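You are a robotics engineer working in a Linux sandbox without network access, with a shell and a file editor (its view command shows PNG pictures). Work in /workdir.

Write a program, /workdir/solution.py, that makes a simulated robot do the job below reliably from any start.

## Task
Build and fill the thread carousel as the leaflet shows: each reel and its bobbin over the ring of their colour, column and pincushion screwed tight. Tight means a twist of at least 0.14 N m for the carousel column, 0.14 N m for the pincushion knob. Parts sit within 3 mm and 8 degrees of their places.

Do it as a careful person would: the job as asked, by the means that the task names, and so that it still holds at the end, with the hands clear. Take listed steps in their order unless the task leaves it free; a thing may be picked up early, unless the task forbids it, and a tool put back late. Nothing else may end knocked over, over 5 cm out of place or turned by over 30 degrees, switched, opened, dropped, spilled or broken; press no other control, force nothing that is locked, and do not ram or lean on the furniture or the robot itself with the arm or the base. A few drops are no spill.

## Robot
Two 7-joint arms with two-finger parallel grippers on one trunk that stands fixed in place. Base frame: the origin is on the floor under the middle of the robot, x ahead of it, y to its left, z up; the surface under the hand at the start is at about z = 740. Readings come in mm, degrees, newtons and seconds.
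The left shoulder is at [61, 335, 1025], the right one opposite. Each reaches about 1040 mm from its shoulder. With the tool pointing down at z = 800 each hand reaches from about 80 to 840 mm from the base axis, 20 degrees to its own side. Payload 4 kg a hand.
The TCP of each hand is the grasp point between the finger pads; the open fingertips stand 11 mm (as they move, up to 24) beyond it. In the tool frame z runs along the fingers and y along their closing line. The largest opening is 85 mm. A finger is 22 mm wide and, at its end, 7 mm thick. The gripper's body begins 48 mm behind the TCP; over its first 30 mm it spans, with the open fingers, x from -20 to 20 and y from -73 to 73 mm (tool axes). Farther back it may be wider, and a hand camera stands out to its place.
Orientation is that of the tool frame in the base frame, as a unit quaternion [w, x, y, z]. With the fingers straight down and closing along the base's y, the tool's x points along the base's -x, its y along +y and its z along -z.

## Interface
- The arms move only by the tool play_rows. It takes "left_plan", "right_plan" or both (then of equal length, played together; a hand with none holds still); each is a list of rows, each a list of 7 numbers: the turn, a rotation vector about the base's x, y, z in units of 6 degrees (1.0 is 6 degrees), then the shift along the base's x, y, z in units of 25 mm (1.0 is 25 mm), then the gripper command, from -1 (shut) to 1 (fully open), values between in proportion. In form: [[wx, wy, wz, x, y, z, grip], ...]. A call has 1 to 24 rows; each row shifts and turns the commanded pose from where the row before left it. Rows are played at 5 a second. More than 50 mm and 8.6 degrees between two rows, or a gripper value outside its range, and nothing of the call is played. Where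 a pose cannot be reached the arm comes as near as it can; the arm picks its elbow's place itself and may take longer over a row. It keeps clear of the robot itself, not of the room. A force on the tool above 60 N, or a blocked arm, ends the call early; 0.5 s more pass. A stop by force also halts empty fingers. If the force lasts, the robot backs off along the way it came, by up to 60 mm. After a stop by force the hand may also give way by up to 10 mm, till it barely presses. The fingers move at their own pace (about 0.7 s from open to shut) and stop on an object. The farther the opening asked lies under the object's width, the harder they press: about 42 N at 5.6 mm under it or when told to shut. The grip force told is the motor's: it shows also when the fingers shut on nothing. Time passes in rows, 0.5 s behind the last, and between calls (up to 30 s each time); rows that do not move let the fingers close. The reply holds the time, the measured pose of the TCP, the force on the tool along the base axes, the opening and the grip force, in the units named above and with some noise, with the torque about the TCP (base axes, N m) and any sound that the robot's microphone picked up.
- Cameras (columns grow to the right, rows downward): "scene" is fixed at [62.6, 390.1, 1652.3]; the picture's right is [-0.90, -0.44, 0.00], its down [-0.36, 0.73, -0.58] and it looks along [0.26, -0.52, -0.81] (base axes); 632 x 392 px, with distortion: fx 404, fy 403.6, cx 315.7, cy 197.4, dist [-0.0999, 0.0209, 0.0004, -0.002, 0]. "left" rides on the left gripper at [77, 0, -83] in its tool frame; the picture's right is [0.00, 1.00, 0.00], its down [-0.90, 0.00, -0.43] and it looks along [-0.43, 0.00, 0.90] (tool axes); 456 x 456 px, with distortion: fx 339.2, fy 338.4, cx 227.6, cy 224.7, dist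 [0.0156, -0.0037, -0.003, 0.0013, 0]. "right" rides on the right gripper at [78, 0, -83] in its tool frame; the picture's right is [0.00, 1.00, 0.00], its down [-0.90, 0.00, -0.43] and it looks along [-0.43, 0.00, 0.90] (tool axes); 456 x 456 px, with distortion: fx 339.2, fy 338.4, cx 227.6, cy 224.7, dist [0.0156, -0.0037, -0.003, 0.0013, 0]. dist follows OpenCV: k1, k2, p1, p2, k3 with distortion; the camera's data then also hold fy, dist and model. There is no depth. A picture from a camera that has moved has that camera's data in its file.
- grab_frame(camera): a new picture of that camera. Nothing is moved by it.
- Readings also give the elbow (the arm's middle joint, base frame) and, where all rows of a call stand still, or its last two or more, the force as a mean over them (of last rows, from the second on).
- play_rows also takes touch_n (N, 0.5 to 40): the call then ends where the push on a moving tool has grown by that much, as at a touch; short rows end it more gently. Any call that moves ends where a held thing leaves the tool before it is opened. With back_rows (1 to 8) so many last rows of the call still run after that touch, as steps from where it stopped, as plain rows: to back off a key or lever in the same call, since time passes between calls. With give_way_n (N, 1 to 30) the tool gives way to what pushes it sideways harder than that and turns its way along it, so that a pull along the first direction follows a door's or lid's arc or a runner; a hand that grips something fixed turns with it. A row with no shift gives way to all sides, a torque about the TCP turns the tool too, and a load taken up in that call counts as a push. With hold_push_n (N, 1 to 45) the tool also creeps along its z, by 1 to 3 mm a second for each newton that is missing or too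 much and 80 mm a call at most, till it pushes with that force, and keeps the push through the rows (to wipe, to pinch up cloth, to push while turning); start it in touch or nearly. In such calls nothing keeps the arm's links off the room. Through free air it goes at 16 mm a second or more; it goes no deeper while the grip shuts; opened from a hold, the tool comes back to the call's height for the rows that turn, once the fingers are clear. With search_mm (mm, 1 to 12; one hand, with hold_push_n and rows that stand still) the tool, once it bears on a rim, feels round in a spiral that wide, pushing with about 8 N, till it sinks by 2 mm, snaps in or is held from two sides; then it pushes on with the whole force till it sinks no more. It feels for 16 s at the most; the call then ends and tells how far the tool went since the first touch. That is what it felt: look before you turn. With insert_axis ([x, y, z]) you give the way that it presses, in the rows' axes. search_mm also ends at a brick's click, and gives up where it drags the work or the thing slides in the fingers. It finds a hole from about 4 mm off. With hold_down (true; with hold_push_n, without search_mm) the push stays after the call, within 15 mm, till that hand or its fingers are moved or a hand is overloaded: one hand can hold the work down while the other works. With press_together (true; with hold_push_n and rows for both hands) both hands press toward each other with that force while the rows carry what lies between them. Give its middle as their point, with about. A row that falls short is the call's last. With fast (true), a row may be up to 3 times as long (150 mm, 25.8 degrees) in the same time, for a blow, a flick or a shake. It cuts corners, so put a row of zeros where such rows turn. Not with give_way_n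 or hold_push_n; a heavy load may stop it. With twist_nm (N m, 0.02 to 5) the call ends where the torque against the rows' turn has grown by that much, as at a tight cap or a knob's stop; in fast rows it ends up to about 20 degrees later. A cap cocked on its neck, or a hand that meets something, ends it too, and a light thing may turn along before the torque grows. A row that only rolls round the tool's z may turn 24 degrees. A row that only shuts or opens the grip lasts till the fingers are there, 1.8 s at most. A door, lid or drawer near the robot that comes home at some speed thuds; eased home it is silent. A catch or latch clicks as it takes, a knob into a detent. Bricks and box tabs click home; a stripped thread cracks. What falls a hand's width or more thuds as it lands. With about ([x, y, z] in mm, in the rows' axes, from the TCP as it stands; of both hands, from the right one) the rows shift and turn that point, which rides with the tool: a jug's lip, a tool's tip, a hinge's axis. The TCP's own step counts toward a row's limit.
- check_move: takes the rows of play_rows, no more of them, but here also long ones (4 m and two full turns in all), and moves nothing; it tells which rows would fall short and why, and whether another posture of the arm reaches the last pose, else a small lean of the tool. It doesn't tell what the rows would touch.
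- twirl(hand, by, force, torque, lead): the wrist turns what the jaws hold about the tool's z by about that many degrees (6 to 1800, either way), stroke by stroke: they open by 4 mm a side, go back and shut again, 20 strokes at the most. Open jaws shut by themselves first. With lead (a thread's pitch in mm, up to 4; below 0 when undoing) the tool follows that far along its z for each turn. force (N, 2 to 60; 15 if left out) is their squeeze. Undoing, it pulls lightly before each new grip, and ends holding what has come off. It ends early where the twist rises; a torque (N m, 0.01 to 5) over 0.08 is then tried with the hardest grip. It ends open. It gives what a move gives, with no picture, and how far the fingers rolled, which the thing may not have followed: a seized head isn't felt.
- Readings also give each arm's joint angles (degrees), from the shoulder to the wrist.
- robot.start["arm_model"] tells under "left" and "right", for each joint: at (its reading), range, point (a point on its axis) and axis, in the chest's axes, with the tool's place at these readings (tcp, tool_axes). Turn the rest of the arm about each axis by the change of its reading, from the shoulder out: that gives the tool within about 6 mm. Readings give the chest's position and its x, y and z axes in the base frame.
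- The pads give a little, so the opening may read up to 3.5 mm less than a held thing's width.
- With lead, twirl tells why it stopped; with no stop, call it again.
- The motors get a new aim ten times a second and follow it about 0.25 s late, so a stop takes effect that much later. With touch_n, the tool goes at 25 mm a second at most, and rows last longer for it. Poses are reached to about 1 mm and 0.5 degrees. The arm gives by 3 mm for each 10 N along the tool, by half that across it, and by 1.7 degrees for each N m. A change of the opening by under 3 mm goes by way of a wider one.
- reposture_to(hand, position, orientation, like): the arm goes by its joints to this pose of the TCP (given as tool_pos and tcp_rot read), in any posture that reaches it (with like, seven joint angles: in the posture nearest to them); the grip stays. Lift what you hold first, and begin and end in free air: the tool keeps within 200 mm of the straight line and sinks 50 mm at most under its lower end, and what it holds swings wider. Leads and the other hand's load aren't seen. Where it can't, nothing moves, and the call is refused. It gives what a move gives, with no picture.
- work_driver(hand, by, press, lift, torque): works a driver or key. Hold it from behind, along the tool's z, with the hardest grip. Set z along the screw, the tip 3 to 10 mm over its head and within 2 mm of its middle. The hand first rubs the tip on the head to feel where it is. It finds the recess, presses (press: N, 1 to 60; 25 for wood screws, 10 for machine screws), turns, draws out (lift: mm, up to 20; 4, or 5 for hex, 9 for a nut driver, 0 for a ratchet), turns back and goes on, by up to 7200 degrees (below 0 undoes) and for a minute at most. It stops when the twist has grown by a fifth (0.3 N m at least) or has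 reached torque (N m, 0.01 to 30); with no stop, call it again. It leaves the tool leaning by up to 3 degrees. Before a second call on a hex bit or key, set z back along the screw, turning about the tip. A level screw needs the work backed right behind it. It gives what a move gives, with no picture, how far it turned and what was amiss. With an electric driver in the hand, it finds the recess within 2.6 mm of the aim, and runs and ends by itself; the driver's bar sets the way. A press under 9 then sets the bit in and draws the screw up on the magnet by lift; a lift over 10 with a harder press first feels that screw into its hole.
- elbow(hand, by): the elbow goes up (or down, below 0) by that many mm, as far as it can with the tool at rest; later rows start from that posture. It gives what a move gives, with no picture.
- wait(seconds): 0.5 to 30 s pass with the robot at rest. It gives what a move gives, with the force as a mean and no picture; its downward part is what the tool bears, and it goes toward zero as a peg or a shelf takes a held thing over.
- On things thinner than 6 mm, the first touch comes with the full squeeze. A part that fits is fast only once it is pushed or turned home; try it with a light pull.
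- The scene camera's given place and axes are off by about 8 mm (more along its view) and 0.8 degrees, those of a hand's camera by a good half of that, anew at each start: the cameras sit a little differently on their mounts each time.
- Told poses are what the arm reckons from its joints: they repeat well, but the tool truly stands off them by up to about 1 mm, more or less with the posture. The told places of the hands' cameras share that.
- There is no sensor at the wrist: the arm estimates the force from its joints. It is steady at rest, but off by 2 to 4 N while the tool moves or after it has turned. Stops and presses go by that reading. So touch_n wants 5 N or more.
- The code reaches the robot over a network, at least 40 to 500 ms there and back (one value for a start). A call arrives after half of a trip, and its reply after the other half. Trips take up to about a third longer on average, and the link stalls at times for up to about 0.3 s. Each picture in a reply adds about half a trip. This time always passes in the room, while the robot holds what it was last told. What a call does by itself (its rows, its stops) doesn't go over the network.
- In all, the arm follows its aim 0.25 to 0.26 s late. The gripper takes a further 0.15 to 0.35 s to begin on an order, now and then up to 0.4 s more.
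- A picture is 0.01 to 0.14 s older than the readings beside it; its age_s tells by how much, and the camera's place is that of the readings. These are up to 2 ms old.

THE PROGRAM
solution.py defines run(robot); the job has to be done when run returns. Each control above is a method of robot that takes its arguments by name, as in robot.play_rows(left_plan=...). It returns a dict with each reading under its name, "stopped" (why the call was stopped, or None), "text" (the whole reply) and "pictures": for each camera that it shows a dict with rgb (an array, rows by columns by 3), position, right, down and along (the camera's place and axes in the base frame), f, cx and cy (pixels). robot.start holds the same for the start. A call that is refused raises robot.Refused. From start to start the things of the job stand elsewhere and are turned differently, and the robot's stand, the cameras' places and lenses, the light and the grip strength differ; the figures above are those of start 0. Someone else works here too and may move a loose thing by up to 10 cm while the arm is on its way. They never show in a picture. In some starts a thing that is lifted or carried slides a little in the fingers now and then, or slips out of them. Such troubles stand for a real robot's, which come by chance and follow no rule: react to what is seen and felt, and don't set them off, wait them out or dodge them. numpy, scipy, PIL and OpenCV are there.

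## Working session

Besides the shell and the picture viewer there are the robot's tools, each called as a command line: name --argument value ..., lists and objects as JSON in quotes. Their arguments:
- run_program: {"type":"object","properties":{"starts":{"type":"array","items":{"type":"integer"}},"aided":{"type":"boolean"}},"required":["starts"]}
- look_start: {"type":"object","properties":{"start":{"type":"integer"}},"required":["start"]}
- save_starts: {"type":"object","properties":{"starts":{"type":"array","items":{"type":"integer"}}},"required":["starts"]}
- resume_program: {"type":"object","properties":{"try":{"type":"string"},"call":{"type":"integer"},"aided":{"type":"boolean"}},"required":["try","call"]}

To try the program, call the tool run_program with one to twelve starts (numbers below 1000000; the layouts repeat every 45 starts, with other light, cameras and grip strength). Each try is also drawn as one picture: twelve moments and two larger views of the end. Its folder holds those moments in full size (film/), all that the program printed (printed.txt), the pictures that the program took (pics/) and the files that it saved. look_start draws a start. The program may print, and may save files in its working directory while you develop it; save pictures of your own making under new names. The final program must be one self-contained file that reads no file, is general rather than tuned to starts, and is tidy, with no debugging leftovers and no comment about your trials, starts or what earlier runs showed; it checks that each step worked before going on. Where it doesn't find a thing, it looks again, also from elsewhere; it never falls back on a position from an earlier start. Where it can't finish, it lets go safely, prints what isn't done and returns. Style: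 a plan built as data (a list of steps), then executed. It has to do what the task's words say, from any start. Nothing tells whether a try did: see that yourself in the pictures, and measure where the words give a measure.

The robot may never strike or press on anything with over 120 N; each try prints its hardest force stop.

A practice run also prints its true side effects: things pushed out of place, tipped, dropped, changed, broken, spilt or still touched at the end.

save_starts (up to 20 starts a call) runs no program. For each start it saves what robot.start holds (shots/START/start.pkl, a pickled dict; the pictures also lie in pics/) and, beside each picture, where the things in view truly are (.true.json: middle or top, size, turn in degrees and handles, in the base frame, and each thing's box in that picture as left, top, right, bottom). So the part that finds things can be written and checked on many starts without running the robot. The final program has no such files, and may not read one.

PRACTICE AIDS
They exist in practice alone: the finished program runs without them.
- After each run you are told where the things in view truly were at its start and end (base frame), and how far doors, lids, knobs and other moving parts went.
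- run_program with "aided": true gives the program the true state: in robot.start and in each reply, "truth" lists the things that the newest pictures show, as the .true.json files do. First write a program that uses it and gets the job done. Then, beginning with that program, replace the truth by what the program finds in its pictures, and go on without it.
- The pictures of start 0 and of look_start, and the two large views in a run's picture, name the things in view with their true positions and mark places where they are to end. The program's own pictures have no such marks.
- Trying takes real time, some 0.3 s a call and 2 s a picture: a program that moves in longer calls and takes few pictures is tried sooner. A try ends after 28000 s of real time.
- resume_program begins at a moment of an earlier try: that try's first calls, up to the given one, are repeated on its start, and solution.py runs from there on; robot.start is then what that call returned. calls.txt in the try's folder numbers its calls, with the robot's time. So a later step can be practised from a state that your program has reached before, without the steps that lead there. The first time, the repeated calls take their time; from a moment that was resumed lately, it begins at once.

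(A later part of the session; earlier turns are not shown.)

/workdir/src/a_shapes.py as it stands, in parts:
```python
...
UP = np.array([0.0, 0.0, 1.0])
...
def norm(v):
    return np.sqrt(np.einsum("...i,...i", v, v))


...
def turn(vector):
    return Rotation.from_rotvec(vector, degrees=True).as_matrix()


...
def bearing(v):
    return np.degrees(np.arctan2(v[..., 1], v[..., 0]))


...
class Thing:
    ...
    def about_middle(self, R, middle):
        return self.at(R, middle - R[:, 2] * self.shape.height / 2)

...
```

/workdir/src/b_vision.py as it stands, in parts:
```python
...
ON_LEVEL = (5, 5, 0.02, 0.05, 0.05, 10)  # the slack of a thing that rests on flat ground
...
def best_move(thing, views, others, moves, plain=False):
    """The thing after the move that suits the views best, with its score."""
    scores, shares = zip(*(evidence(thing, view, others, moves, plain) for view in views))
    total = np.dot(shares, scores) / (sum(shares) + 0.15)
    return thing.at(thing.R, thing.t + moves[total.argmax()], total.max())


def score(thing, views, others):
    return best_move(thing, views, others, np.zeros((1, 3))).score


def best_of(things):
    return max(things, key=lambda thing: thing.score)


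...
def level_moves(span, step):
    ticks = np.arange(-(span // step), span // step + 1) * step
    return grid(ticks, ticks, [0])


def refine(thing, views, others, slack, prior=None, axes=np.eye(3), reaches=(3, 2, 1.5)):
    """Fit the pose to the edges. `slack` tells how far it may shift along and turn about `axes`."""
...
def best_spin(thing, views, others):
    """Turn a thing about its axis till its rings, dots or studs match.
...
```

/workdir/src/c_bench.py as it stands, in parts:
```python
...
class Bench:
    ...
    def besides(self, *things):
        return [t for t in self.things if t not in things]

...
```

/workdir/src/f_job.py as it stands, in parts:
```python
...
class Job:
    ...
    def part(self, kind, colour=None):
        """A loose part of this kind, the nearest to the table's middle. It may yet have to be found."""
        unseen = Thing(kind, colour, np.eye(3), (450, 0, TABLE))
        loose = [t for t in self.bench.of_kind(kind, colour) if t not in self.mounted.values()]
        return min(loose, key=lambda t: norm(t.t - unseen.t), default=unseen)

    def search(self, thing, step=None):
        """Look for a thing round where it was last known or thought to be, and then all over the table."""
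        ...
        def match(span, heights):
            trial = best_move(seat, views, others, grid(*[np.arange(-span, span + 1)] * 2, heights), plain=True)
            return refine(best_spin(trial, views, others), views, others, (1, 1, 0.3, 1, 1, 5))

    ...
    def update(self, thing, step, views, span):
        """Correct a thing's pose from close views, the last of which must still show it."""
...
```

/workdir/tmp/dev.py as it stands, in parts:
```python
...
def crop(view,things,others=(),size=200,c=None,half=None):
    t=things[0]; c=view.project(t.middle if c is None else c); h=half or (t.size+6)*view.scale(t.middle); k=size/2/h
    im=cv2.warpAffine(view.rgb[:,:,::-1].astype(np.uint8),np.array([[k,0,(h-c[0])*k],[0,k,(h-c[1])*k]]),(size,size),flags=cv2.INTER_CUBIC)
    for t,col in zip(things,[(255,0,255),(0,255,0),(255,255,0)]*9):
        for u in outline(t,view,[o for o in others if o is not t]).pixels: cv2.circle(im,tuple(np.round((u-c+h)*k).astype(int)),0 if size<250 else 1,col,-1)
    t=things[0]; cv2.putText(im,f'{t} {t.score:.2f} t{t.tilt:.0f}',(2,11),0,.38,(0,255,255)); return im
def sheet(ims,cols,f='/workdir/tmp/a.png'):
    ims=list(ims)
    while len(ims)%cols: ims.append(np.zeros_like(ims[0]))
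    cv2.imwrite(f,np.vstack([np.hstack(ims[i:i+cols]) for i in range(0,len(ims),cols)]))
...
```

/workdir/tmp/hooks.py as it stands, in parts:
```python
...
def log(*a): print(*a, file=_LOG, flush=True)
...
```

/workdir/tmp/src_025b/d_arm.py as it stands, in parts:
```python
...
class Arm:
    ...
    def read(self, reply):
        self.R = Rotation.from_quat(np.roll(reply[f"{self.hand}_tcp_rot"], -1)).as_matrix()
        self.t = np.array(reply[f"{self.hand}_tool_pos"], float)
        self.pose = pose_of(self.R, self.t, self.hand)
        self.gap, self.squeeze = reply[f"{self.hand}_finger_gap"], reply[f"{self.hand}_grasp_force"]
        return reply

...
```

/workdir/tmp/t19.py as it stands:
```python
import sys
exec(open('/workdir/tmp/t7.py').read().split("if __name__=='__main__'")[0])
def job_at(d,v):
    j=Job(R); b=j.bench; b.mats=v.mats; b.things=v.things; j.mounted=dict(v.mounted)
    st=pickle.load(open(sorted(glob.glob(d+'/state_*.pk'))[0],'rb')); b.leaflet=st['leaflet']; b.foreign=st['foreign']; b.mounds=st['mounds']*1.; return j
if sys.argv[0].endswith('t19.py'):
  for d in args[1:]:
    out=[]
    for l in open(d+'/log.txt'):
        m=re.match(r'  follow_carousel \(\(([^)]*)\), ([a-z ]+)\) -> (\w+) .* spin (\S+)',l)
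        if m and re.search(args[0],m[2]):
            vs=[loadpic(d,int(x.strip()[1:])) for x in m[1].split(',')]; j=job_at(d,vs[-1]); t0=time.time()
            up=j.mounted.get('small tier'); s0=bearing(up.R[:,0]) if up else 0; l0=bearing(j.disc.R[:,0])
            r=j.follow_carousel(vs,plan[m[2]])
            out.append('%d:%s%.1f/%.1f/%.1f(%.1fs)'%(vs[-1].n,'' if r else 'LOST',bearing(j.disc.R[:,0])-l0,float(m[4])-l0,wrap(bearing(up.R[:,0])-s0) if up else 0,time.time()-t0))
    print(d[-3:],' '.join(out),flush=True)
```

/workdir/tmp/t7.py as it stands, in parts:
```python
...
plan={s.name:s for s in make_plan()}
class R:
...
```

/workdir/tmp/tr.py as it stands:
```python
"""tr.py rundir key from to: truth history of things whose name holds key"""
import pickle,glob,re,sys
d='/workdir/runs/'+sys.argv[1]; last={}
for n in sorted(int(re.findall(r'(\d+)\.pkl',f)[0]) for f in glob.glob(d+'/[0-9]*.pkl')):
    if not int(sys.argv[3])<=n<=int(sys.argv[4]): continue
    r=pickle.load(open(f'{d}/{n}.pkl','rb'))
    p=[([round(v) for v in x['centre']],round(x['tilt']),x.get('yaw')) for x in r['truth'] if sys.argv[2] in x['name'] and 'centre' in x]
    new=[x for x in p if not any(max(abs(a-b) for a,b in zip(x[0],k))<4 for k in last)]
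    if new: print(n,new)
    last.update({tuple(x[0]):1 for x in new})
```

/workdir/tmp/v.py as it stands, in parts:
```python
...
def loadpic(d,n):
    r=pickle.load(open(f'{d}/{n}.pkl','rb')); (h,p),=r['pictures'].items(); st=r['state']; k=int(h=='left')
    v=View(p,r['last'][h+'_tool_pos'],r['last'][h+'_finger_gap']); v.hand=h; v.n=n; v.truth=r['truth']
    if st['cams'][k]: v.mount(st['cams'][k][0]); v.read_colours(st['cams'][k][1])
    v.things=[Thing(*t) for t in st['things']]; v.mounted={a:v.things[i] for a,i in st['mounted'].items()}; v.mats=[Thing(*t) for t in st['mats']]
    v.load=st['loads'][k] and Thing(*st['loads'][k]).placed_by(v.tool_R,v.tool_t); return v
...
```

View /workdir/tmp/a.png

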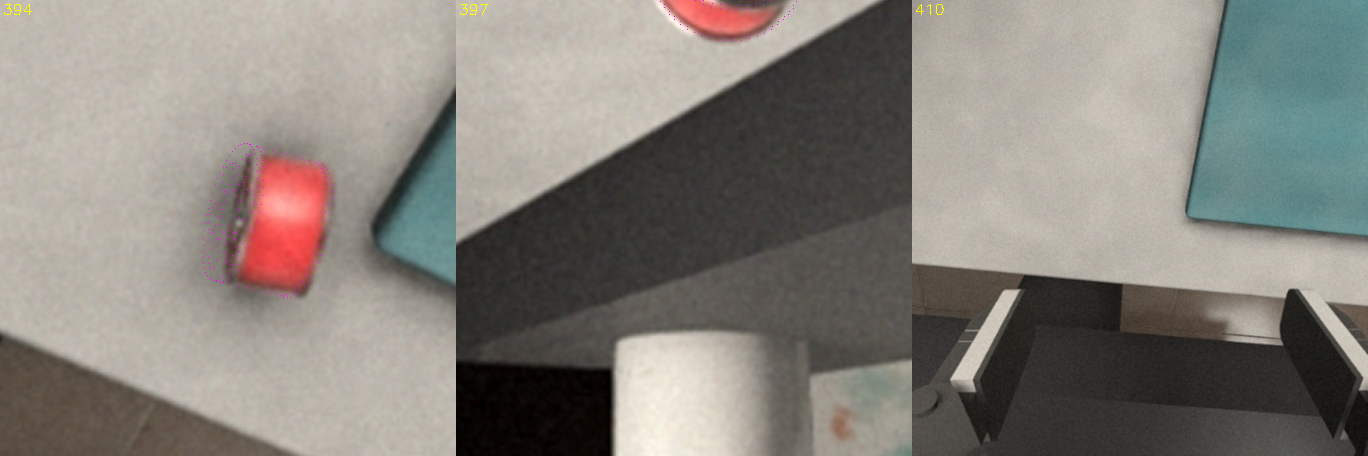

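```bash
cd /workdir && cat > tmp/t38.py <<'E'
import glob,re
for d in sorted(glob.glob('/workdir/runs/0[12]*_start*')):
    try: L=open(d+'/log.txt').read().split('\n')
    except: continue
    last=''
    for i,l in enumerate(L):
        if l.startswith('  update'): last=re.search(r'ERR.*cpu|$',l)[0][:-4]; vs=re.search(r'\((v[^)]*)\)',l); vs=vs and vs[1]
        m=re.match(r'  (! )?grip \(<(\w+ (?:bobbin|reel)|thimble|washer|knob) \[([^\]]*)\] tilt (\S+) s (\S+)>, \[(\w+) cost (\S+) pick \[([^\]]*)\] (\S+) place \[([^\]]*)\] (\S+)\]',l)
        if m and 20<float(m[4])<160 and 'reel' not in m[2]:
            nxt=' '.join(L[i+1:i+14]); p=[float(x) for x in m[8].split()]; q=[float(x) for x in m[10].split()]
            print(d[-12:].replace('_start','/'),'MISS' if m[1] else 'slip' if 'left the tool' in nxt else 'DROP' if 'DROP' in nxt else 'ok  ',m[2],'t',m[4],'s',m[5],'hold %.1f'%(float(m[7])-float(m[9])-float(m[11])),'lean %.0f>%.0f'%((p[3]**2+p[4]**2)**.5,(q[3]**2+q[4]**2)**.5),last,vs)
E
python3 tmp/t38.py | sort -k3,3 -s | grep -v "^01[0-4]"; python3 tmp/v.py runs/026_start284 397:50:235:200 397b:50:235:200 2>/dev/null || python3 tmp/v.py runs/026_start284 397:50:235:200
```

```text
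s/019/9 ok   blue bobbin t 39.0 s 0.96 hold 1.2 lean 32>7  v400, v403
023/189 ok   blue bobbin t 39.3 s 1.01 hold 0.3 lean 32>7 ERR [-1.3  0.  -0.4] tilt 39/38 v415, v418
026/288 ok   blue bobbin t 35.2 s 0.98 hold 2.5 lean 13>22 ERR [-0.3 -0.   0.3] tilt 35/34 v364, v367
026/304 ok   blue bobbin t 37.8 s 0.99 hold 2.8 lean 17>22 ERR [-0.2  0.1 -0.4] tilt 38/37 v343, v346
s/019/9 ok   green bobbin t 87.6 s 0.76 hold 9.7 lean 38>50  v354, v357
023/189 ok   green bobbin t 90.0 s 0.76 hold 11.1 lean 24>66 ERR [-0.1 -1.   0.1] tilt 90/90 v364, v367, v370
025/247 ok   green bobbin t 84.6 s 0.74 hold 9.6 lean 26>39 ERR [-0.2 -1.1 -0.2] tilt 85/90 v1253, v1256
025/248 ok   green bobbin t 92.1 s 0.82 hold 10.1 lean 38>50 ERR [-0.1 -0.7 -0.3] tilt 92/90 v674, v678
s/021/3 ok   knob t 25.3 s 0.98 hold 1.2 lean 25>0  v454, v457
023/181 ok   knob t 22.4 s 0.97 hold 1.7 lean 15>7  v598, v601
023/183 ok   knob t 27.9 s 1.07 hold 1.1 lean 21>7  v471, v474, v477
025/233 ok   knob t 135.4 s 0.96 hold 9.4 lean 67>49  v955, v959, v962
025/248 ok   knob t 26.7 s 1.00 hold 0.7 lean 16>14  v909, v912, v915
025/252 ok   knob t 90.2 s 0.95 hold 9.0 lean 24>66  v772, v775
023/181 ok   red bobbin t 42.3 s 0.98 hold 2.4 lean 20>22 ERR [ 0.5 -0.4  1.1] tilt 42/42 v522, v525
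023/186 ok   red bobbin t 42.9 s 1.02 hold 4.0 lean 16>30 ERR [-0.3 -0.1 -0.2] tilt 43/42 v369, v372
023/194 ok   red bobbin t 88.2 s 0.84 hold 3.7 lean 67>22 ERR [-0.4  0.2  0.1] tilt 88/90 v388, v391, v395
023/217 ok   red bobbin t 90.0 s 0.90 hold 11.0 lean 24>66 ERR [ 0.4 -0.6  0.1] tilt 90/90 v435, v438
025/242 ok   red bobbin t 40.1 s 1.09 hold 0.3 lean 33>7 ERR [ 0.3 -0.6 -0.6] tilt 40/39 v816, v819
026/271 ok   red bobbin t 43.5 s 1.07 hold 2.4 lean 22>22 ERR [-0.2 -0.5  0.6] tilt 43/43 v542, v545
s/021/2 ok   thimble t 93.9 s 0.73 hold 10.3 lean 20>74  v692, v695
s/021/2 ok   thimble t 94.4 s 1.05 hold 9.3 lean 16>7  v737, v740
s/021/2 ok   thimble t 93.7 s 0.89 hold 9.2 lean 44>50  v759, v762
023/186 ok   thimble t 94.5 s 0.97 hold 9.1 lean 5>7 ERR [-1.5  0.4 -1.8] tilt 94/94 v504, v507
023/186 ok   thimble t 94.9 s 0.87 hold 6.9 lean 55>40 ERR [-0.2 -0.2 -0.2] tilt 95/94 v525, v528
023/194 ok   thimble t 94.2 s 0.85 hold 9.3 lean 21>25  v546, v549
023/194 ok   thimble t 95.6 s 0.87 hold 9.1 lean 56>40  v588, v591
023/208 ok   thimble t 94.9 s 1.04 hold 9.2 lean 45>50  v581, v584
023/208 ok   thimble t 94.8 s 1.04 hold 9.2 lean 45>50  v628, v631
023/215 ok   thimble t 30.3 s 0.58 hold 1.9 lean 23>7  v512, v515, v518
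023/215 ok   thimble t 94.9 s 1.01 hold 9.0 lean 5>5  v590, v593
023/215 ok   thimble t 94.7 s 1.04 hold 9.7 lean 29>66  v611, v614
025/229 ok   thimble t 95.0 s 1.08 hold 9.2 lean 29>66  v890, v893
025/233 ok   thimble t 94.0 s 1.03 hold 9.1 lean 4>64  v1041, v1044
025/235 ok   thimble t 94.8 s 0.90 hold 9.2 lean 45>50  v1377, v1380
025/235 ok   thimble t 95.6 s 0.89 hold 9.1 lean 46>50  v1470, v1473
025/247 ok   thimble t 94.4 s 0.90 hold 11.7 lean 16>3  v2203, v2206
025/248 ok   thimble t 94.6 s 1.05 hold 9.0 lean 21>46  v1038, v1041
025/250 ok   thimble t 93.1 s 0.96 hold 6.8 lean 63>30  v869, v874
025/255 ok   thimble t 94.2 s 0.79 hold 9.8 lean 21>26  v974, v977
025/255 ok   thimble t 95.1 s 0.94 hold 9.1 lean 45>50  v993, v996
025/255 ok   thimble t 94.1 s 1.01 hold 9.2 lean 28>66  v1018, v1021
026/296 ok   thimble t 94.9 s 1.00 hold 9.8 lean 16>66 ERR [0.6 0.4 0.3] tilt 95/94 v544, v547, v551
s/019/3 ok   washer t 22.1 s 1.29 hold 0.8 lean 15>7  v44, v47, v50
s/021/3 ok   washer t 21.7 s 1.28 hold 0.8 lean 15>7 ERR [ 0.3 -0.   0.2] tilt 22/22 v39, v42
023/183 ok   washer t 21.5 s 1.26 hold 2.1 lean 12>14 ERR [ 0.1 -0.1  0.6] tilt 21/22 v39, v42
023/196 ok   washer t 24.1 s 1.13 hold 9.3 lean 31>40 ERR [ 0.7 -0.4 -0.2] tilt 24/24 v37, v40, v43
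023/196 ok   washer t 90.1 s 0.83 hold 9.1 lean 0>0 ERR [-0.5  1.5 -4.1] tilt 90/90 v60, v63
023/196 ok   washer t 90.2 s 0.78 hold 9.1 lean 0>0 ERR [-0.3  1.9 -4.2] tilt 90/90 v79, v82
023/196 ok   washer t 90.0 s 0.78 hold 9.1 lean 0>0 ERR [-0.1  2.  -4.4] tilt 90/90 v98, v101
023/196 ok   washer t 89.9 s 0.79 hold 9.1 lean 0>0 ERR [ 0.4  1.5 -3.7] tilt 90/90 v117, v120
023/196 ok   washer t 89.9 s 0.81 hold 9.1 lean 0>0 ERR [ 0.1  1.9 -3.7] tilt 90/90 v136, v139
023/196 ok   washer t 89.6 s 0.83 hold 9.1 lean 0>0 ERR [ 0.2  1.7 -3. ] tilt 90/90 v155, v158
023/196 ok   washer t 90.1 s 0.81 hold 9.1 lean 0>0 ERR [ 0.2  1.6 -3.4] tilt 90/90 v174, v177
023/196 ok   washer t 90.1 s 0.79 hold 9.1 lean 0>0 ERR [-0.4  1.8 -3.4] tilt 90/90 v193, v196
s/019/7 ok   yellow bobbin t 92.8 s 0.83 hold 9.0 lean 3>0  v394, v397
s/019/7 ok   yellow bobbin t 89.3 s 0.95 hold 4.8 lean 62>30  v415, v418, v422
023/208 ok   yellow bobbin t 34.1 s 1.08 hold 2.4 lean 18>22 ERR [ 0.2 -0.2  0.5] tilt 34/35 v447, v450
023/211 ok   yellow bobbin t 37.6 s 1.06 hold 1.5 lean 24>14 ERR [-0.1  0.1 -0.9] tilt 38/36 v394, v397
023/217 ok   yellow bobbin t 43.5 s 1.08 hold 0.3 lean 37>7 ERR [0.4 0.1 0.2] tilt 44/42 v481, v484
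025/233 ok   yellow bobbin t 85.6 s 0.84 hold 2.2 lean 72>22 ERR [-0.2 -0.1 -0.6] tilt 86/90 v820, v823
025/236 ok   yellow bobbin t 38.7 s 1.11 hold 0.3 lean 32>7 ERR [-0.4  0.6 -0.3] tilt 39/38 v1172, v1175
026/277 ok   yellow bobbin t 93.4 s 0.81 hold 11.0 lean 27>66 ERR [-0.6  0.3 -0.1] tilt 93/90 v405, v409
026/296 ok   yellow bobbin t 41.0 s 0.95 hold 2.8 lean 20>22 ERR [ 1.1 -0.3 -0.8] tilt 41/39 v404, v407
025/242 DROP blue bobbin t 32.5 s 1.00 hold 0.4 lean 26>7 ERR [ 0.1 -0.2 -0.4] tilt 32/31 v780, v783
025/247 MISS blue bobbin t 20.9 s 0.59 hold 0.7 lean 7>14  v1586, v1589, v1592
s/021/3 slip knob t 24.3 s 1.00 hold 2.2 lean 24>0  v475, v478, v481
026/284 MISS red bobbin t 90.0 s 0.79 hold 10.1 lean 40>50 ERR [-0.6 -2.7  0.1] tilt 90/90 v394, v397
026/284 MISS red bobbin t 36.8 s 0.67 hold 2.4 lean 16>22  v554, v557, v560
026/284 MISS red bobbin t 30.7 s 0.68 hold 0.7 lean 18>14  v604, v607, v610
026/284 MISS red bobbin t 30.5 s 0.65 hold 0.1 lean 30>0  v623, v626
026/284 MISS red bobbin t 30.5 s 0.65 hold 0.8 lean 17>14  v639, v642
023/194 slip thimble t 95.6 s 0.87 hold 9.0 lean 56>40  v565, v568
025/235 DROP thimble t 94.3 s 1.02 hold 9.1 lean 21>25  v1421, v1424
025/247 DROP thimble t 94.9 s 0.99 hold 9.3 lean 45>50  v2175, v2178
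025/248 DROP thimble t 94.6 s 0.81 hold 9.2 lean 45>50  v1009, v1012
025/250 DROP thimble t 94.5 s 0.96 hold 9.1 lean 21>25  v843, v846
024/241 DROP washer t 23.9 s 1.11 hold 2.9 lean 9>12 ERR [ 0.5 -0.   0.1] tilt 24/24 v43, v46
025/250 DROP washer t 31.4 s 1.21 hold 2.2 lean 17>14 ERR [1.3 0.2 0.1] tilt 31/31 v39, v42
```

View /workdir/tmp/a.png

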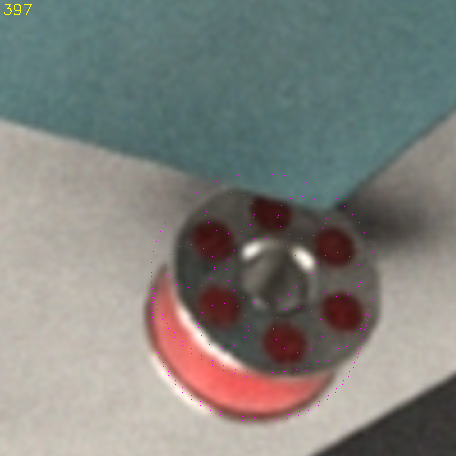

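```bash
cd /workdir && cat > tmp/t39.py <<'E'
exec(open('/workdir/tmp/t19.py').read().split("if sys.argv[0].endswith('t19")[0])
d='runs/026_start284'; vs=[loadpic(d,n) for n in (394,397)]; j=job_at(d,vs[-1]); t=j.part('bobbin','red'); o=j.bench.besides(t)
tr=[x for x in vs[-1].truth if 'bobbin' in x['name'] and norm(np.array(x['centre'])-t.middle)<20]; print(tr, t.middle, bearing(t.axis))
j.update(t,plan['red bobbin'],vs,5); print(t.middle,bearing(t.axis),t.score)
c=np.array(tr[0]['centre'],float); R=[]
for yaw in range(-20,21,4):
    p=best_spin(best_move(t.about_middle(turn(yaw*UP)@t.R,c),vs,o,level_moves(3,.5),plain=True),vs,o); q=refine(p,vs,o,ON_LEVEL); R.append(q)
    print(yaw,(p.middle-c).round(1),'%.2f'%p.score,(q.middle-c).round(1),'%.0f %.2f'%(bearing(q.axis),q.score),[round(float(score(q,[v],o)),2) for v in vs])
b=best_of(R); sheet([crop(v,[x],o,300) for x in (t,b) for v in vs],4)
E
python3 tmp/t39.py
```

```text
[{'name': 'steel bobbin', 'centre': [295.0, -83.0, 750.0], 'size': [20.0, 20.0, 12.0], 'yaw': -165.0, 'tilt': 90, 'foot_top_z': [736.0, 764.0]}] [295.3 -85.2 750.1] 118.56882147773727
[294.4 -85.7 750.1] 116.253961599882 0.7931714292863727
-20 [ 0. -1.  0.] 0.78 [-0.2 -1.  -0. ] 101 0.84 [0.69, 0.89]
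-16 [-0.5 -1.   0. ] 0.83 [-0.6 -0.7 -0. ] 104 0.86 [0.71, 0.9]
-12 [-0.5 -1.   0. ] 0.86 [-0.6 -0.7 -0. ] 104 0.86 [0.72, 0.9]
-8 [-0.5 -1.   0. ] 0.84 [-0.5 -0.8 -0. ] 105 0.87 [0.72, 0.9]
-4 [-0.5 -2.   0. ] 0.81 [-0.4 -1.6 -0. ] 109 0.84 [0.7, 0.87]
0 [-0.5 -2.5  0. ] 0.78 [-0.4 -2.1  0. ] 112 0.81 [0.71, 0.81]
4 [-0.5 -3.   0. ] 0.71 [-0.4 -2.6  0. ] 115 0.79 [0.71, 0.77]
8 [ 1.  -2.5  0. ] 0.60 [ 1.  -2.3 -0. ] 123 0.62 [0.59, 0.56]
12 [ 0.5 -1.5  0. ] 0.57 [ 0.5 -1.3 -0. ] 125 0.59 [0.52, 0.58]
16 [ 1.  -2.5  0. ] 0.55 [ 1.4 -2.4  0. ] 131 0.53 [0.49, 0.51]
20 [ 1.  -2.5  0. ] 0.51 [ 1.2 -2.4  0. ] 134 0.52 [0.48, 0.49]
```

View /workdir/tmp/a.png

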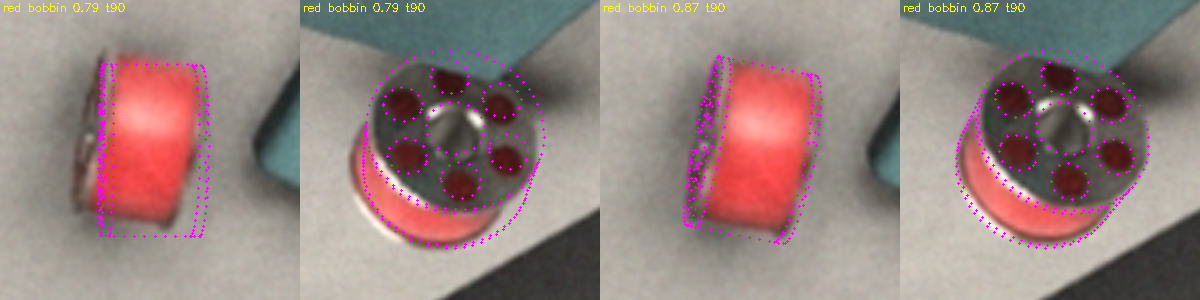

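```bash
cd /workdir && for s in 271 274 277 288 291 296 300 304 308 313; do echo "--- $s: $(grep -c 'heard' runs/026_start$s/log.txt) heard; $(grep -c 'left the tool' runs/026_start$s/log.txt) slips; inserts: $(grep -c '  insert' runs/026_start$s/log.txt); review: $(grep '  review' runs/026_start$s/log.txt | sed -E 's/.* s ([0-9.-]+)>.*/\1/' | tr '\n' ' ')"; grep '^== ' runs/026_start$s/log.txt | sed -E 's/== (.*) after call ([0-9]+) .*/\2 \1/' | awk '{if(NR>1 && $1-p>42) printf "%s(%d@%d) ", n, $1-p, p; p=$1; n=$2" "$3} END{print ""}'; done
```

```text
--- 271: 0 heard; 0 slips; inserts: 33; review: 0.92 0.81 0.92 0.79 0.93 0.96 0.93 0.86 0.87 0.86 0.93 0.90 0.86 0.85 0.86 0.88 0.79 0.75 0.80 0.91 1.08 1.05 0.98 
red peg(186@161) knob (51@623) 
--- 274: 0 heard; 0 slips; inserts: 20; review: 0.84 0.81 0.83 0.81 0.88 0.99 0.93 0.72 0.91 0.96 0.85 0.63 0.83 0.84 0.88 0.68 0.83 0.82 0.80 0.78 0.78 0.94 0.95 
second thimble(48@527) 
--- 277: 0 heard; 0 slips; inserts: 21; review: 0.86 0.77 0.77 0.83 0.82 0.84 0.87 0.68 0.89 0.97 0.88 0.69 0.82 0.86 0.88 0.67 0.90 0.88 0.94 0.77 0.80 0.95 0.97 
yellow bobbin(56@401) 
--- 288: 0 heard; 0 slips; inserts: 23; review: 0.80 0.76 0.78 0.76 0.86 0.87 0.85 0.69 0.90 0.90 0.94 0.76 0.87 0.89 0.87 0.72 0.88 0.78 0.96 0.73 0.79 0.95 0.99 
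blue bobbin(52@360) 
--- 291: 0 heard; 0 slips; inserts: 20; review: 0.87 0.81 0.89 0.80 0.97 0.93 0.93 0.88 0.91 0.92 0.93 0.93 0.84 0.90 0.87 0.80 0.81 0.90 0.92 0.85 0.89 0.98 0.95 
knob (50@447) 
--- 296: 0 heard; 0 slips; inserts: 21; review: 0.94 0.88 0.88 0.90 0.85 0.89 0.93 0.82 0.92 0.96 0.95 0.89 0.85 0.89 0.87 0.85 0.86 0.94 0.91 0.89 0.95 0.86 0.91 

--- 300: 0 heard; 0 slips; inserts: 20; review: 0.82 0.93 0.83 0.89 0.86 0.93 0.97 0.76 0.97 0.97 0.94 0.90 0.84 0.89 0.92 0.74 0.89 0.81 0.98 0.91 0.81 0.97 1.01 
red reel(47@269) blue bobbin(49@364) 
--- 304: 0 heard; 0 slips; inserts: 32; review: 0.80 0.89 0.85 0.87 0.84 0.90 0.96 0.90 0.93 0.98 1.02 0.93 0.87 0.88 0.90 0.82 0.96 0.93 0.99 0.96 0.92 0.93 1.04 
blue bobbin(146@337) 
--- 308: 0 heard; 0 slips; inserts: 44; review: 0.76 0.78 0.75 0.67 0.87 0.87 0.85 0.86 0.80 0.82 0.83 0.80 0.86 0.85 0.85 0.71 0.81 0.91 0.90 0.79 0.87 0.91 0.81 
red peg(63@184) yellow peg(242@247) second thimble(67@769) 
--- 313: 0 heard; 0 slips; inserts: 24; review: 0.92 0.90 0.91 0.90 0.92 0.89 0.87 0.92 0.94 0.92 0.88 0.89 0.79 0.87 0.89 0.84 0.73 0.91 0.99 0.88 0.97 0.97 0.78 
knob (71@468) 
```

```bash
cd /workdir && cat tmp/lg.py; python3 tmp/lg.py 026_start271 161 250 | cut -c1-190 | head -48;  python3 tmp/tr.py 026_start271 "peg" 161 350 | cut -c1-200 | head -20
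```

```text
"""lg.py rundir from to [a]: compact log between call numbers; a = all calls"""
import sys,re
d,a,b=sys.argv[1],int(sys.argv[2]),int(sys.argv[3]); n=0; al=len(sys.argv)>4
for l in open(f'/workdir/runs/{d}/log.txt'):
    m=re.match(r'    #(\d+)',l)
    if m: n=int(m[1])
    if a<=n<=b:
        if m and not al and not re.search(r"stopped|check|touch_n|hold_push|twirl",l): continue
        l=re.sub(r"\s+"," ",l.replace(", 'insert_axis': [0, 0, -1]",'').replace('play_ ','').replace('-> None','')).replace('. ',' ').replace('(1 is at the shoulder)','').replace('[ ','[').replace("'",'')
        l=re.sub(r'^ choose \(<[^>]*>[^)]*\)',' choose',l); l=re.sub(r'cpu 0\.\d','',l); l=re.sub(r'(grip \(<[^>]*>), \[.*\]\)',r'\1)',l); l=re.sub(r' Tz \S+','',l)
        print(l[:230])
 update (<peg [658.7 -152.8 749.1] tilt 0.0 s 1.12>, red peg, (v167), 18) ERR [-0.3 0.2 0.1] tilt 0/0  
 choose -> ([right cost 0.8 pick [658.7 -152.8 830.3 -0 0 60 ] 0.1 place [570.6 114.4 849.3 0 -0 45 ] 0.4], True)  
 update (<peg [658.6 -152.8 749.1] tilt 0.0 s 1.20>, red peg, (v167, v170), 5) ERR [-0.4 0.2 0.1] tilt 0/0  
 choose -> ([right cost 0.7 pick [658.6 -152.8 830.3 -0 -0 60 ] 0.1 place [570.6 114.4 849.3 0 -0 45 ] 0.4], True)  
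 #173 483s r {touch_n: 7} n7 [658.4, -152.8, 830.4] F [0.4, 0.2, 0.6] g 14.1 0.1 
 grip (<peg [658.6 -152.8 749.1] tilt 0.0 s 1.20>) <peg [0.3 0 81.1] tilt 179.9 s 1.20>  
 #175 486s r {touch_n: 14} n5 [658.6, -153.3, 851.1] F [-0.9, -0.7, -1.0] g 5.5 32.5 
 follow_carousel ((v178, v181), red peg) -> True <large tier [632.9 107.2 764.6] tilt 0.0 s 1.07>[0 0.] spin -6.5 cpu 1.0 
 #183 499s r {touch_n: 6} n7 [572.2, 113.8, 859.0] F [0.4, -1.8, -0.1] g 5.5 32.1 stopped in row 6 (right hand): TOUCH 
 #184 502s r {hold_push_n: 8} n10 [572.5, 115.4, 858.7] F [0.2, -3.1, 8.6] g 5.5 32.0 
 insert (right, red peg, [0 0 0.]) -> False off [1.1 1.7 9.6]  
 follow_carousel ((v188, v191), red peg) -> True <large tier [632.8 107.5 764.6] tilt 0.0 s 1.07>[0 0.] spin -5.0 cpu 1.1 
 #193 516s r {touch_n: 6} n7 [570.8, 114.0, 858.9] F [0.0, -0.6, 1.2] g 5.5 32.5 stopped in row 6 (right hand): TOUCH 
 #194 520s r {hold_push_n: 8} n10 [570.6, 113.9, 858.5] F [-0.3, -0.7, 7.3] g 5.5 31.9 
 insert (right, red peg, [0 0 0.]) -> False off [0.2 1.4 9.4]  
 follow_carousel ((v198, v201), red peg) -> True <large tier [632.4 107.5 764.6] tilt 0.0 s 1.07>[0 0.] spin -4.8 cpu 1.0 
 #203 533s r {touch_n: 6} n7 [572.3, 113.4, 869.9] F [0.4, -0.2, 0.1] g 5.5 32.3 stopped in row 3 (right hand): TOUCH 
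 #204 535s r {hold_push_n: 8} n10 [571.5, 114.0, 858.6] F [-0.6, -0.6, 7.8] g 5.5 32.5 
 #205 538s r {hold_push_n: 8} n10 [571.6, 114.1, 858.6] F [-0.9, -0.8, 8.8] g 5.5 32.2 
 insert (right, red peg, [1.3 0 0 ]) -> False off [1.5 2 9.5]  
 follow_carousel ((v209, v212), red peg) -> True <large tier [633.2 107.7 764.6] tilt 0.0 s 1.07>[0 0.] spin -4.5  
 #214 552s r {touch_n: 6} n7 [572.3, 114.9, 868.5] F [0.1, -1.2, 1.2] g 5.5 32.3 stopped in row 3 (right hand): TOUCH 
 #215 555s r {hold_push_n: 8} n10 [572.5, 115.0, 858.8] F [-1.2, 1.0, 7.9] g 5.5 32.6 
 #216 558s r {hold_push_n: 8} n10 [572.6, 115.0, 858.8] F [-1.2, 1.2, 7.7] g 5.5 32.2 
 insert (right, red peg, [0.7 1.1 0 ]) -> False off [1.6 2.8 9.7]  
 check_load ((v220, v223)) <peg [0.3 0 81.1] tilt 179.9 s 1.20>[-0.1 -0 -57.3] ERR [0.9 0.9 10.9] tilt 0/1  
 follow_carousel ((v220, v223), red peg) -> True <large tier [633.2 107.8 764.6] tilt 0.0 s 1.07>[0 0.] spin -5.0 cpu 1.0 
 #225 571s r {touch_n: 6} n7 [570.8, 114.4, 869.6] F [-0.4, 0.1, 2.1] g 5.2 32.6 stopped in row 3 (right hand): TOUCH 
 #226 574s r {hold_push_n: 8} n10 [571.3, 115.1, 869.2] F [-0.9, -0.6, 9.3] g 5.2 32.8 
 insert (right, red peg, [-0.6 1.1 0 ]) -> False off [-0.2 2.3 20.1]  
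 follow_carousel ((v230, v233), red peg) -> True <large tier [633.4 107.5 764.6] tilt 0.0 s 1.07>[0 0.] spin -4.7 cpu 1.1 
 #235 587s r {touch_n: 6} n7 [570.9, 112.2, 869.5] F [-0.2, -0.8, 0.5] g 5.2 32.4 stopped in row 3 (right hand): TOUCH 
 #236 590s r {hold_push_n: 8} n10 [570.6, 112.9, 869.3] F [-0.9, -0.8, 7.7] g 5.2 32.7 
 insert (right, red peg, [-1.3 0 0 ]) -> False off [-1 0.9 20.2]  
 follow_carousel ((v240, v243), red peg) -> True <large tier [633.5 107.6 764.6] tilt 0.0 s 1.07>[0 0.] spin -4.1 cpu 1.1 
 #245 602s r {touch_n: 6} n7 [570.3, 111.2, 869.7] F [1.8, -0.1, 0.9] g 5.2 32.8 stopped in row 3 (right hand): TOUCH 
 #246 605s r {hold_push_n: 8} n10 [570.6, 111.7, 869.2] F [0.8, 0.2, 8.1] g 5.2 32.6 
 insert (right, red peg, [-0.7 -1.1 0 ]) -> False off [-0.3 0 20.1]  
161 [([694, 98, 810], 3, -75.0), ([640, 169, 810], 0, -119.0), ([659, -153, 791], 0, -90.0), ([659, -213, 791], 0, -90.0)]
178 [([571, 116, 831], 0, -157.0)]
209 [([636, 170, 810], 4, -117.0)]
223 [([571, 112, 833], 1, -85.0)]
250 [([693, 102, 810], 6, -72.0)]
270 [([631, 171, 810], 4, -111.0), ([567, 111, 834], 9, -144.0)]
273 [([568, 107, 833], 9, -89.0)]
280 [([693, 106, 810], 6, -69.0)]
290 [([564, 107, 834], 15, -143.0)]
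293 [([567, 102, 834], 15, -89.0)]
300 [([693, 110, 810], 6, -65.0), ([626, 171, 810], 4, -106.0)]
303 [([565, 98, 835], 19, -88.0)]
308 [([500, 82, 743], 90, -48.0)]
341 [([572, 102, 837], 180, 151.0)]
347 [([572, 102, 810], 180, 150.0)]
```

```bash
cd /workdir && python3 tmp/lg.py 026_start308 195 490 | grep -E "insert|check_load|grip|!|search|is_seated|update|best_m" | cut -c1-170 | head -50;  python3 tmp/tr.py 026_start308 "peg" 195 490 | cut -c1-160 | head -30
```

```text
 grip (<peg [559.7 -353.2 748.5] tilt 0.0 s 1.30>) <peg [0.3 -0 81.2] tilt 180.0 s 1.30>  
 insert (right, red peg, [0 0 0.]) -> False off [1.2 0.3 8.4]  
 insert (right, red peg, [0 0 0.]) -> False off [2.3 0.5 8.3]  
 insert (right, red peg, [1.3 0 0 ]) -> False off [2.2 0.6 8.5]  
 insert (right, red peg, [0.7 1.1 0 ]) -> False off [2.4 2.5 8.3]  
 check_load ((v239, v242)) <peg [0.3 -0 81.2] tilt 180.0 s 1.30>[0 0 -57.3] ERR [-0.4 0.5 -0.2] tilt 0/1  
 insert (right, red peg, [-0.6 1.1 0 ]) -> True off [-1.1 0.8 -2.1]  
 is_seated (right, <peg [482.2 -15.6 767.9] tilt 0.7 s 0.87>, red peg) -> True ERR [-0.3 0.5 -0.1] tilt 1/0 cpu 1.1 
 update (<peg [558.8 -411.2 748.5] tilt 0.0 s 1.12>, yellow peg, (v251), 18) ERR [-0.2 1.8 -0.5] tilt 0/0  
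 update (<peg [558.8 -411.2 748.5] tilt 0.0 s 1.23>, yellow peg, (v251, v254), 5) ERR [-0.2 1.8 -0.5] tilt 0/0  
 grip (<peg [558.8 -411.2 748.5] tilt 0.0 s 1.23>) <peg [-0.4 -0 85.2] tilt 179.9 s 1.23>  
 insert (right, yellow peg, [0 0 0.]) -> False off [0.8 0.5 8.8]  
 insert (right, yellow peg, [0 0 0.]) -> False off [0.4 0.9 9.1]  
 insert (right, yellow peg, [1.3 0 0 ]) -> False off [2.2 1.3 8.9]  
 insert (right, yellow peg, [0.7 1.1 0 ]) -> False off [1.7 3 8.9]  
 check_load ((v302, v305)) <peg [-5.7 -0.3 77.6] tilt 174.9 s 0.88>[5.1 0 -57.1] ERR [-2.7 3.2 6.8] tilt 5/0  
 insert (right, yellow peg, [-0.6 1.1 0 ]) -> False off [-0 2 16.2]  
 insert (right, yellow peg, [-1.3 0 0 ]) -> False off [-0.9 0.9 15.8]  
 insert (right, yellow peg, [-0.7 -1.1 0 ]) -> False off [-1.3 -0.6 15.8]  
 insert (right, yellow peg, [0.7 -1.1 0 ]) -> False off [0.5 0.1 16 ]  
 insert (right, yellow peg, [2.6 0 0 ]) -> False off [2.7 1.2 15.9]  
 insert (right, yellow peg, [1.8 1.8 0 ]) -> False off [2.2 2.6 15.9]  
 insert (right, yellow peg, [0 2.6 0 ]) -> False off [0.8 4.1 15.7]  
 insert (right, yellow peg, [-1.8 1.8 0 ]) -> False off [-1.3 2.3 15.7]  
 insert (right, yellow peg, [-2.6 0 0 ]) -> False off [-2.6 0.1 15.8]  
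 insert (right, yellow peg, [-1.8 -1.8 0 ]) -> False off [-2.1 -1.3 15.6]  
 insert (right, yellow peg, [-0 -2.6 0 ]) -> False off [0.4 -0.8 15.7]  
 insert (right, yellow peg, [1.8 -1.8 0 ]) -> False off [1.2 -0.9 15.5]  
 ! update (<peg [553.7 -408 771.6] tilt 4.9 s 0.88>, yellow peg, (v431), 18) Mishap(the peg is not where it was) 
 best_match (<peg [553.7 -408 771.6] tilt 4.9 s 0.88>, yellow peg, (v436, v439)) -> (1.0857350420063843, <peg [620.9 -467 745.4] tilt 71.2 s 1.15>) cpu 23.2 
 search (<peg [620.9 -467 745.4] tilt 71.2 s 1.15>, yellow peg) cpu 23.4 
 update (<peg [620.3 -466.4 745 ] tilt 71.0 s 1.12>, yellow peg, (v448), 18) ERR [1.3 1.4 2.7] tilt 71/109  
 update (<peg [620 -466.7 744.1] tilt 71.2 s 1.20>, yellow peg, (v448, v451), 5) ERR [0.9 1.1 1.7] tilt 71/109 cpu 3.8 
 grip (<peg [620 -466.7 744.1] tilt 71.2 s 1.20>) <peg [-57.8 0 38.3] tilt 106.1 s 1.20>  
 insert (right, yellow peg, [0 0 0.]) -> False off [0.2 0.6 9.9]  
 insert (right, yellow peg, [0 0 0.]) -> False off [-0.3 1.1 10 ]  
 insert (right, yellow peg, [1.3 0 0 ]) -> True off [1.3 0.6 -0.8]  
 is_seated (right, <peg [422.3 -65.7 767.6] tilt 0.2 s 0.71>, yellow peg) -> True ERR [0.4 1.5 -0.4] tilt 0/0 cpu 1.2 
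199 [([482, -139, 810], 0, -89.0), ([544, -78, 810], 0, -90.0), ([480, -14, 844], 0, -35.0), ([559, -413, 791], 0, -90.0)]
212 [([484, -14, 844], 0, -90.0)]
247 [([482, -16, 810], 0, -90.0)]
262 [([421, -79, 845], 0, -35.0)]
302 [([478, -140, 810], 4, -91.0)]
312 [([422, -75, 844], 2, -35.0)]
392 [([542, -82, 810], 4, -95.0), ([486, -15, 810], 4, -95.0)]
402 [([474, -140, 810], 4, -94.0)]
405 [([422, -71, 845], 3, -91.0)]
431 [([594, -437, 756], 109, -142.0)]
459 [([421, -68, 833], 2, -168.0)]
473 [([490, -15, 810], 4, -99.0)]
479 [([544, -89, 810], 0, -100.0), ([494, -17, 810], 0, -101.0), ([422, -67, 810], 0, -167.0)]
```

```bash
cd /workdir && python3 tmp/lg.py 026_start304 337 485 | grep -vE "choose" | cut -c1-190 | head -42;  python3 tmp/tr.py 026_start304 "peg bobbin" 337 485 | cut -c1-200 | head -14
```

```text
 update (<blue bobbin [505.3 -143.8 745.5] tilt 37.2 s 0.94>, blue bobbin, (v343), 18) ERR [-0.6 -0.3 -0.9] tilt 37/37  
 update (<blue bobbin [505.7 -143.5 746 ] tilt 37.8 s 0.99>, blue bobbin, (v343, v346), 5) ERR [-0.2 0.1 -0.4] tilt 38/37  
 #349 821s l {touch_n: 7} n4 [509.4, -136.2, 772.7] F [0.8, 2.3, 0.7] g 28.0 0.2 
 grip (<blue bobbin [505.7 -143.5 746 ] tilt 37.8 s 0.99>) <blue bobbin [-1 -0 28.] tilt 158.1 s 0.99>  
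 #351 824s l {touch_n: 14} n5 [509.9, -136.7, 792.7] F [1.6, -1.1, 0.6] g 20.4 43.7 
 check_load ((v355, v358)) <blue bobbin [-4 -0 30.6] tilt 160.3 s 0.93>[-19.3 0.2 -53.9] ERR [-3 -0.2 -1.1] tilt 3/3  
 follow_carousel ((v355, v358), blue bobbin) -> True <peg [552.4 34.8 768.4] tilt 0.6 s 0.59>[0.5 0.2] spin -44.7 cpu 3.3 
 #360 845s l {touch_n: 6} n9 [567.5, 38.6, 875.6] F [0.1, 0.2, 1.5] g 20.4 43.4 stopped in row 7 (left hand): TOUCH 
 #361 848s l {hold_push_n: 8} n10 [567.4, 37.8, 874.9] F [0.9, -0.5, 5.7] g 20.4 43.8 
 insert (left, blue bobbin, [0 0 0.]) -> False off [1 -1.1 14.5]  
 check_load ((v365, v368)) <blue bobbin [-4 -0 30.6] tilt 160.3 s 0.93>[-19.3 0.2 -53.9] ERR [-4 -0.2 -2.2] tilt 2/3  
 follow_carousel ((v365, v368), blue bobbin) -> True <peg [551.4 34.7 768.4] tilt 0.7 s 0.58>[0.6 0.3] spin -43.9 cpu 3.4 
 #370 866s l {touch_n: 6} n10 [566.5, 38.3, 875.5] F [-0.4, -0.5, 1.1] g 20.4 44.1 stopped in row 8 (left hand): TOUCH 
 #371 869s l {hold_push_n: 8} n10 [566.3, 37.8, 875.1] F [0.2, -0.7, 7.3] g 20.4 44.2 
 insert (left, blue bobbin, [0 0 0.]) -> False off [0.6 -1 14.8]  
 check_load ((v375, v378)) <blue bobbin [-4 -0 30.6] tilt 160.3 s 0.93>[-19.3 0.2 -53.9] ERR [-4.1 -1 -1.3] tilt 2/3  
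 follow_carousel ((v375, v378), blue bobbin) -> True <peg [550.8 35 768.4] tilt 0.5 s 0.52>[0.4 0.4] spin -43.3 cpu 3.6 
 #380 889s l {touch_n: 6} n9 [566.4, 39.0, 875.6] F [-1.1, -0.3, 0.4] g 20.4 43.9 stopped in row 7 (left hand): TOUCH 
 #381 892s l {hold_push_n: 8} n10 [566.0, 38.2, 874.7] F [-0.6, 1.2, 8.1] g 20.4 43.3 
 insert (left, blue bobbin, [1.3 0 0 ]) -> False off [1.3 -1 14.3]  
 check_load ((v385, v388)) <blue bobbin [-4 -0 30.6] tilt 160.3 s 0.93>[-19.3 0.2 -53.9] ERR [-3.6 0 -1.1] tilt 2/3  
 follow_carousel ((v385, v388), blue bobbin) -> True <peg [550.7 36.3 768.4] tilt 0.7 s 0.60>[0.6 0.4] spin -42.7 cpu 3.4 
 #390 911s l {touch_n: 6} n9 [565.7, 41.1, 875.6] F [0.7, 3.4, 2.9] g 20.4 44.0 stopped in row 7 (left hand): TOUCH 
 #391 914s l {hold_push_n: 8} n10 [566.4, 40.9, 875.1] F [-0.8, 1.5, 8.1] g 20.4 43.3 
 insert (left, blue bobbin, [0.7 1.1 0 ]) -> False off [1.5 0.4 14.7]  
 check_load ((v395, v398)) <blue bobbin [-4 -0 30.6] tilt 160.3 s 0.93>[-19.3 0.2 -53.9] ERR [-3.7 -0.5 -1.7] tilt 2/2  
 follow_carousel ((v395, v398), blue bobbin) -> True <peg [549.9 36 768.4] tilt 0.4 s 0.62>[0.2 0.3] spin -42.2 cpu 3.4 
 #400 932s l {touch_n: 6} n10 [564.0, 40.2, 875.6] F [0.8, 0.0, 1.6] g 20.4 43.7 stopped in row 8 (left hand): TOUCH 
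 #401 934s l {hold_push_n: 8} n10 [564.4, 40.7, 874.9] F [-0.6, 1.0, 7.1] g 20.4 44.1 
 insert (left, blue bobbin, [-0.6 1.1 0 ]) -> False off [0.8 0.5 14.5]  
 check_load ((v405, v408)) <blue bobbin [-4 -0 30.6] tilt 160.3 s 0.93>[-19.3 0.2 -53.9] ERR [-3.7 -0.5 -1.9] tilt 3/3  
 follow_carousel ((v405, v408), blue bobbin) -> True <peg [550.4 36.3 768.4] tilt 1.3 s 0.57>[0.9 0.9] spin -41.8 cpu 3.6 
 #410 953s l {touch_n: 6} n10 [564.2, 41.5, 875.6] F [-0.2, -0.2, 2.1] g 20.4 44.2 stopped in row 8 (left hand): TOUCH 
 #411 956s l {hold_push_n: 8} n10 [564.7, 40.4, 875.0] F [1.3, -0.4, 9.0] g 20.4 43.6 
 insert (left, blue bobbin, [-1.3 0 0 ]) -> False off [-0.1 -0.7 14.6]  
 check_load ((v415, v418)) <blue bobbin [-4 -0 30.6] tilt 160.3 s 0.93>[-19.3 0.2 -53.9] ERR [-3.8 -1.1 -1.7] tilt 2/2  
 follow_carousel ((v415, v418), blue bobbin) -> True <peg [549.5 36.5 768.4] tilt 0.3 s 0.59>[-0 0.3] spin -41.4 cpu 3.3 
 #420 973s l {touch_n: 6} n9 [563.0, 38.6, 875.5] F [-0.3, 0.6, 0.5] g 20.4 43.9 stopped in row 7 (left hand): TOUCH 
 #421 976s l {hold_push_n: 8} n10 [562.1, 38.6, 874.6] F [1.3, -0.3, 8.2] g 20.4 43.7 
 insert (left, blue bobbin, [-0.7 -1.1 0 ]) -> False off [-1.1 -2 14.3]  
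 check_load ((v425, v428)) <blue bobbin [-4 -0 30.6] tilt 160.3 s 0.93>[-19.3 0.2 -53.9] ERR [-3.7 -1.2 -0.9] tilt 2/3  
 follow_carousel ((v425, v428), blue bobbin) -> True <peg [549.3 36.7 768.4] tilt 0.1 s 0.57>[0.1 -0.1] spin -41.3 cpu 3.5 
```

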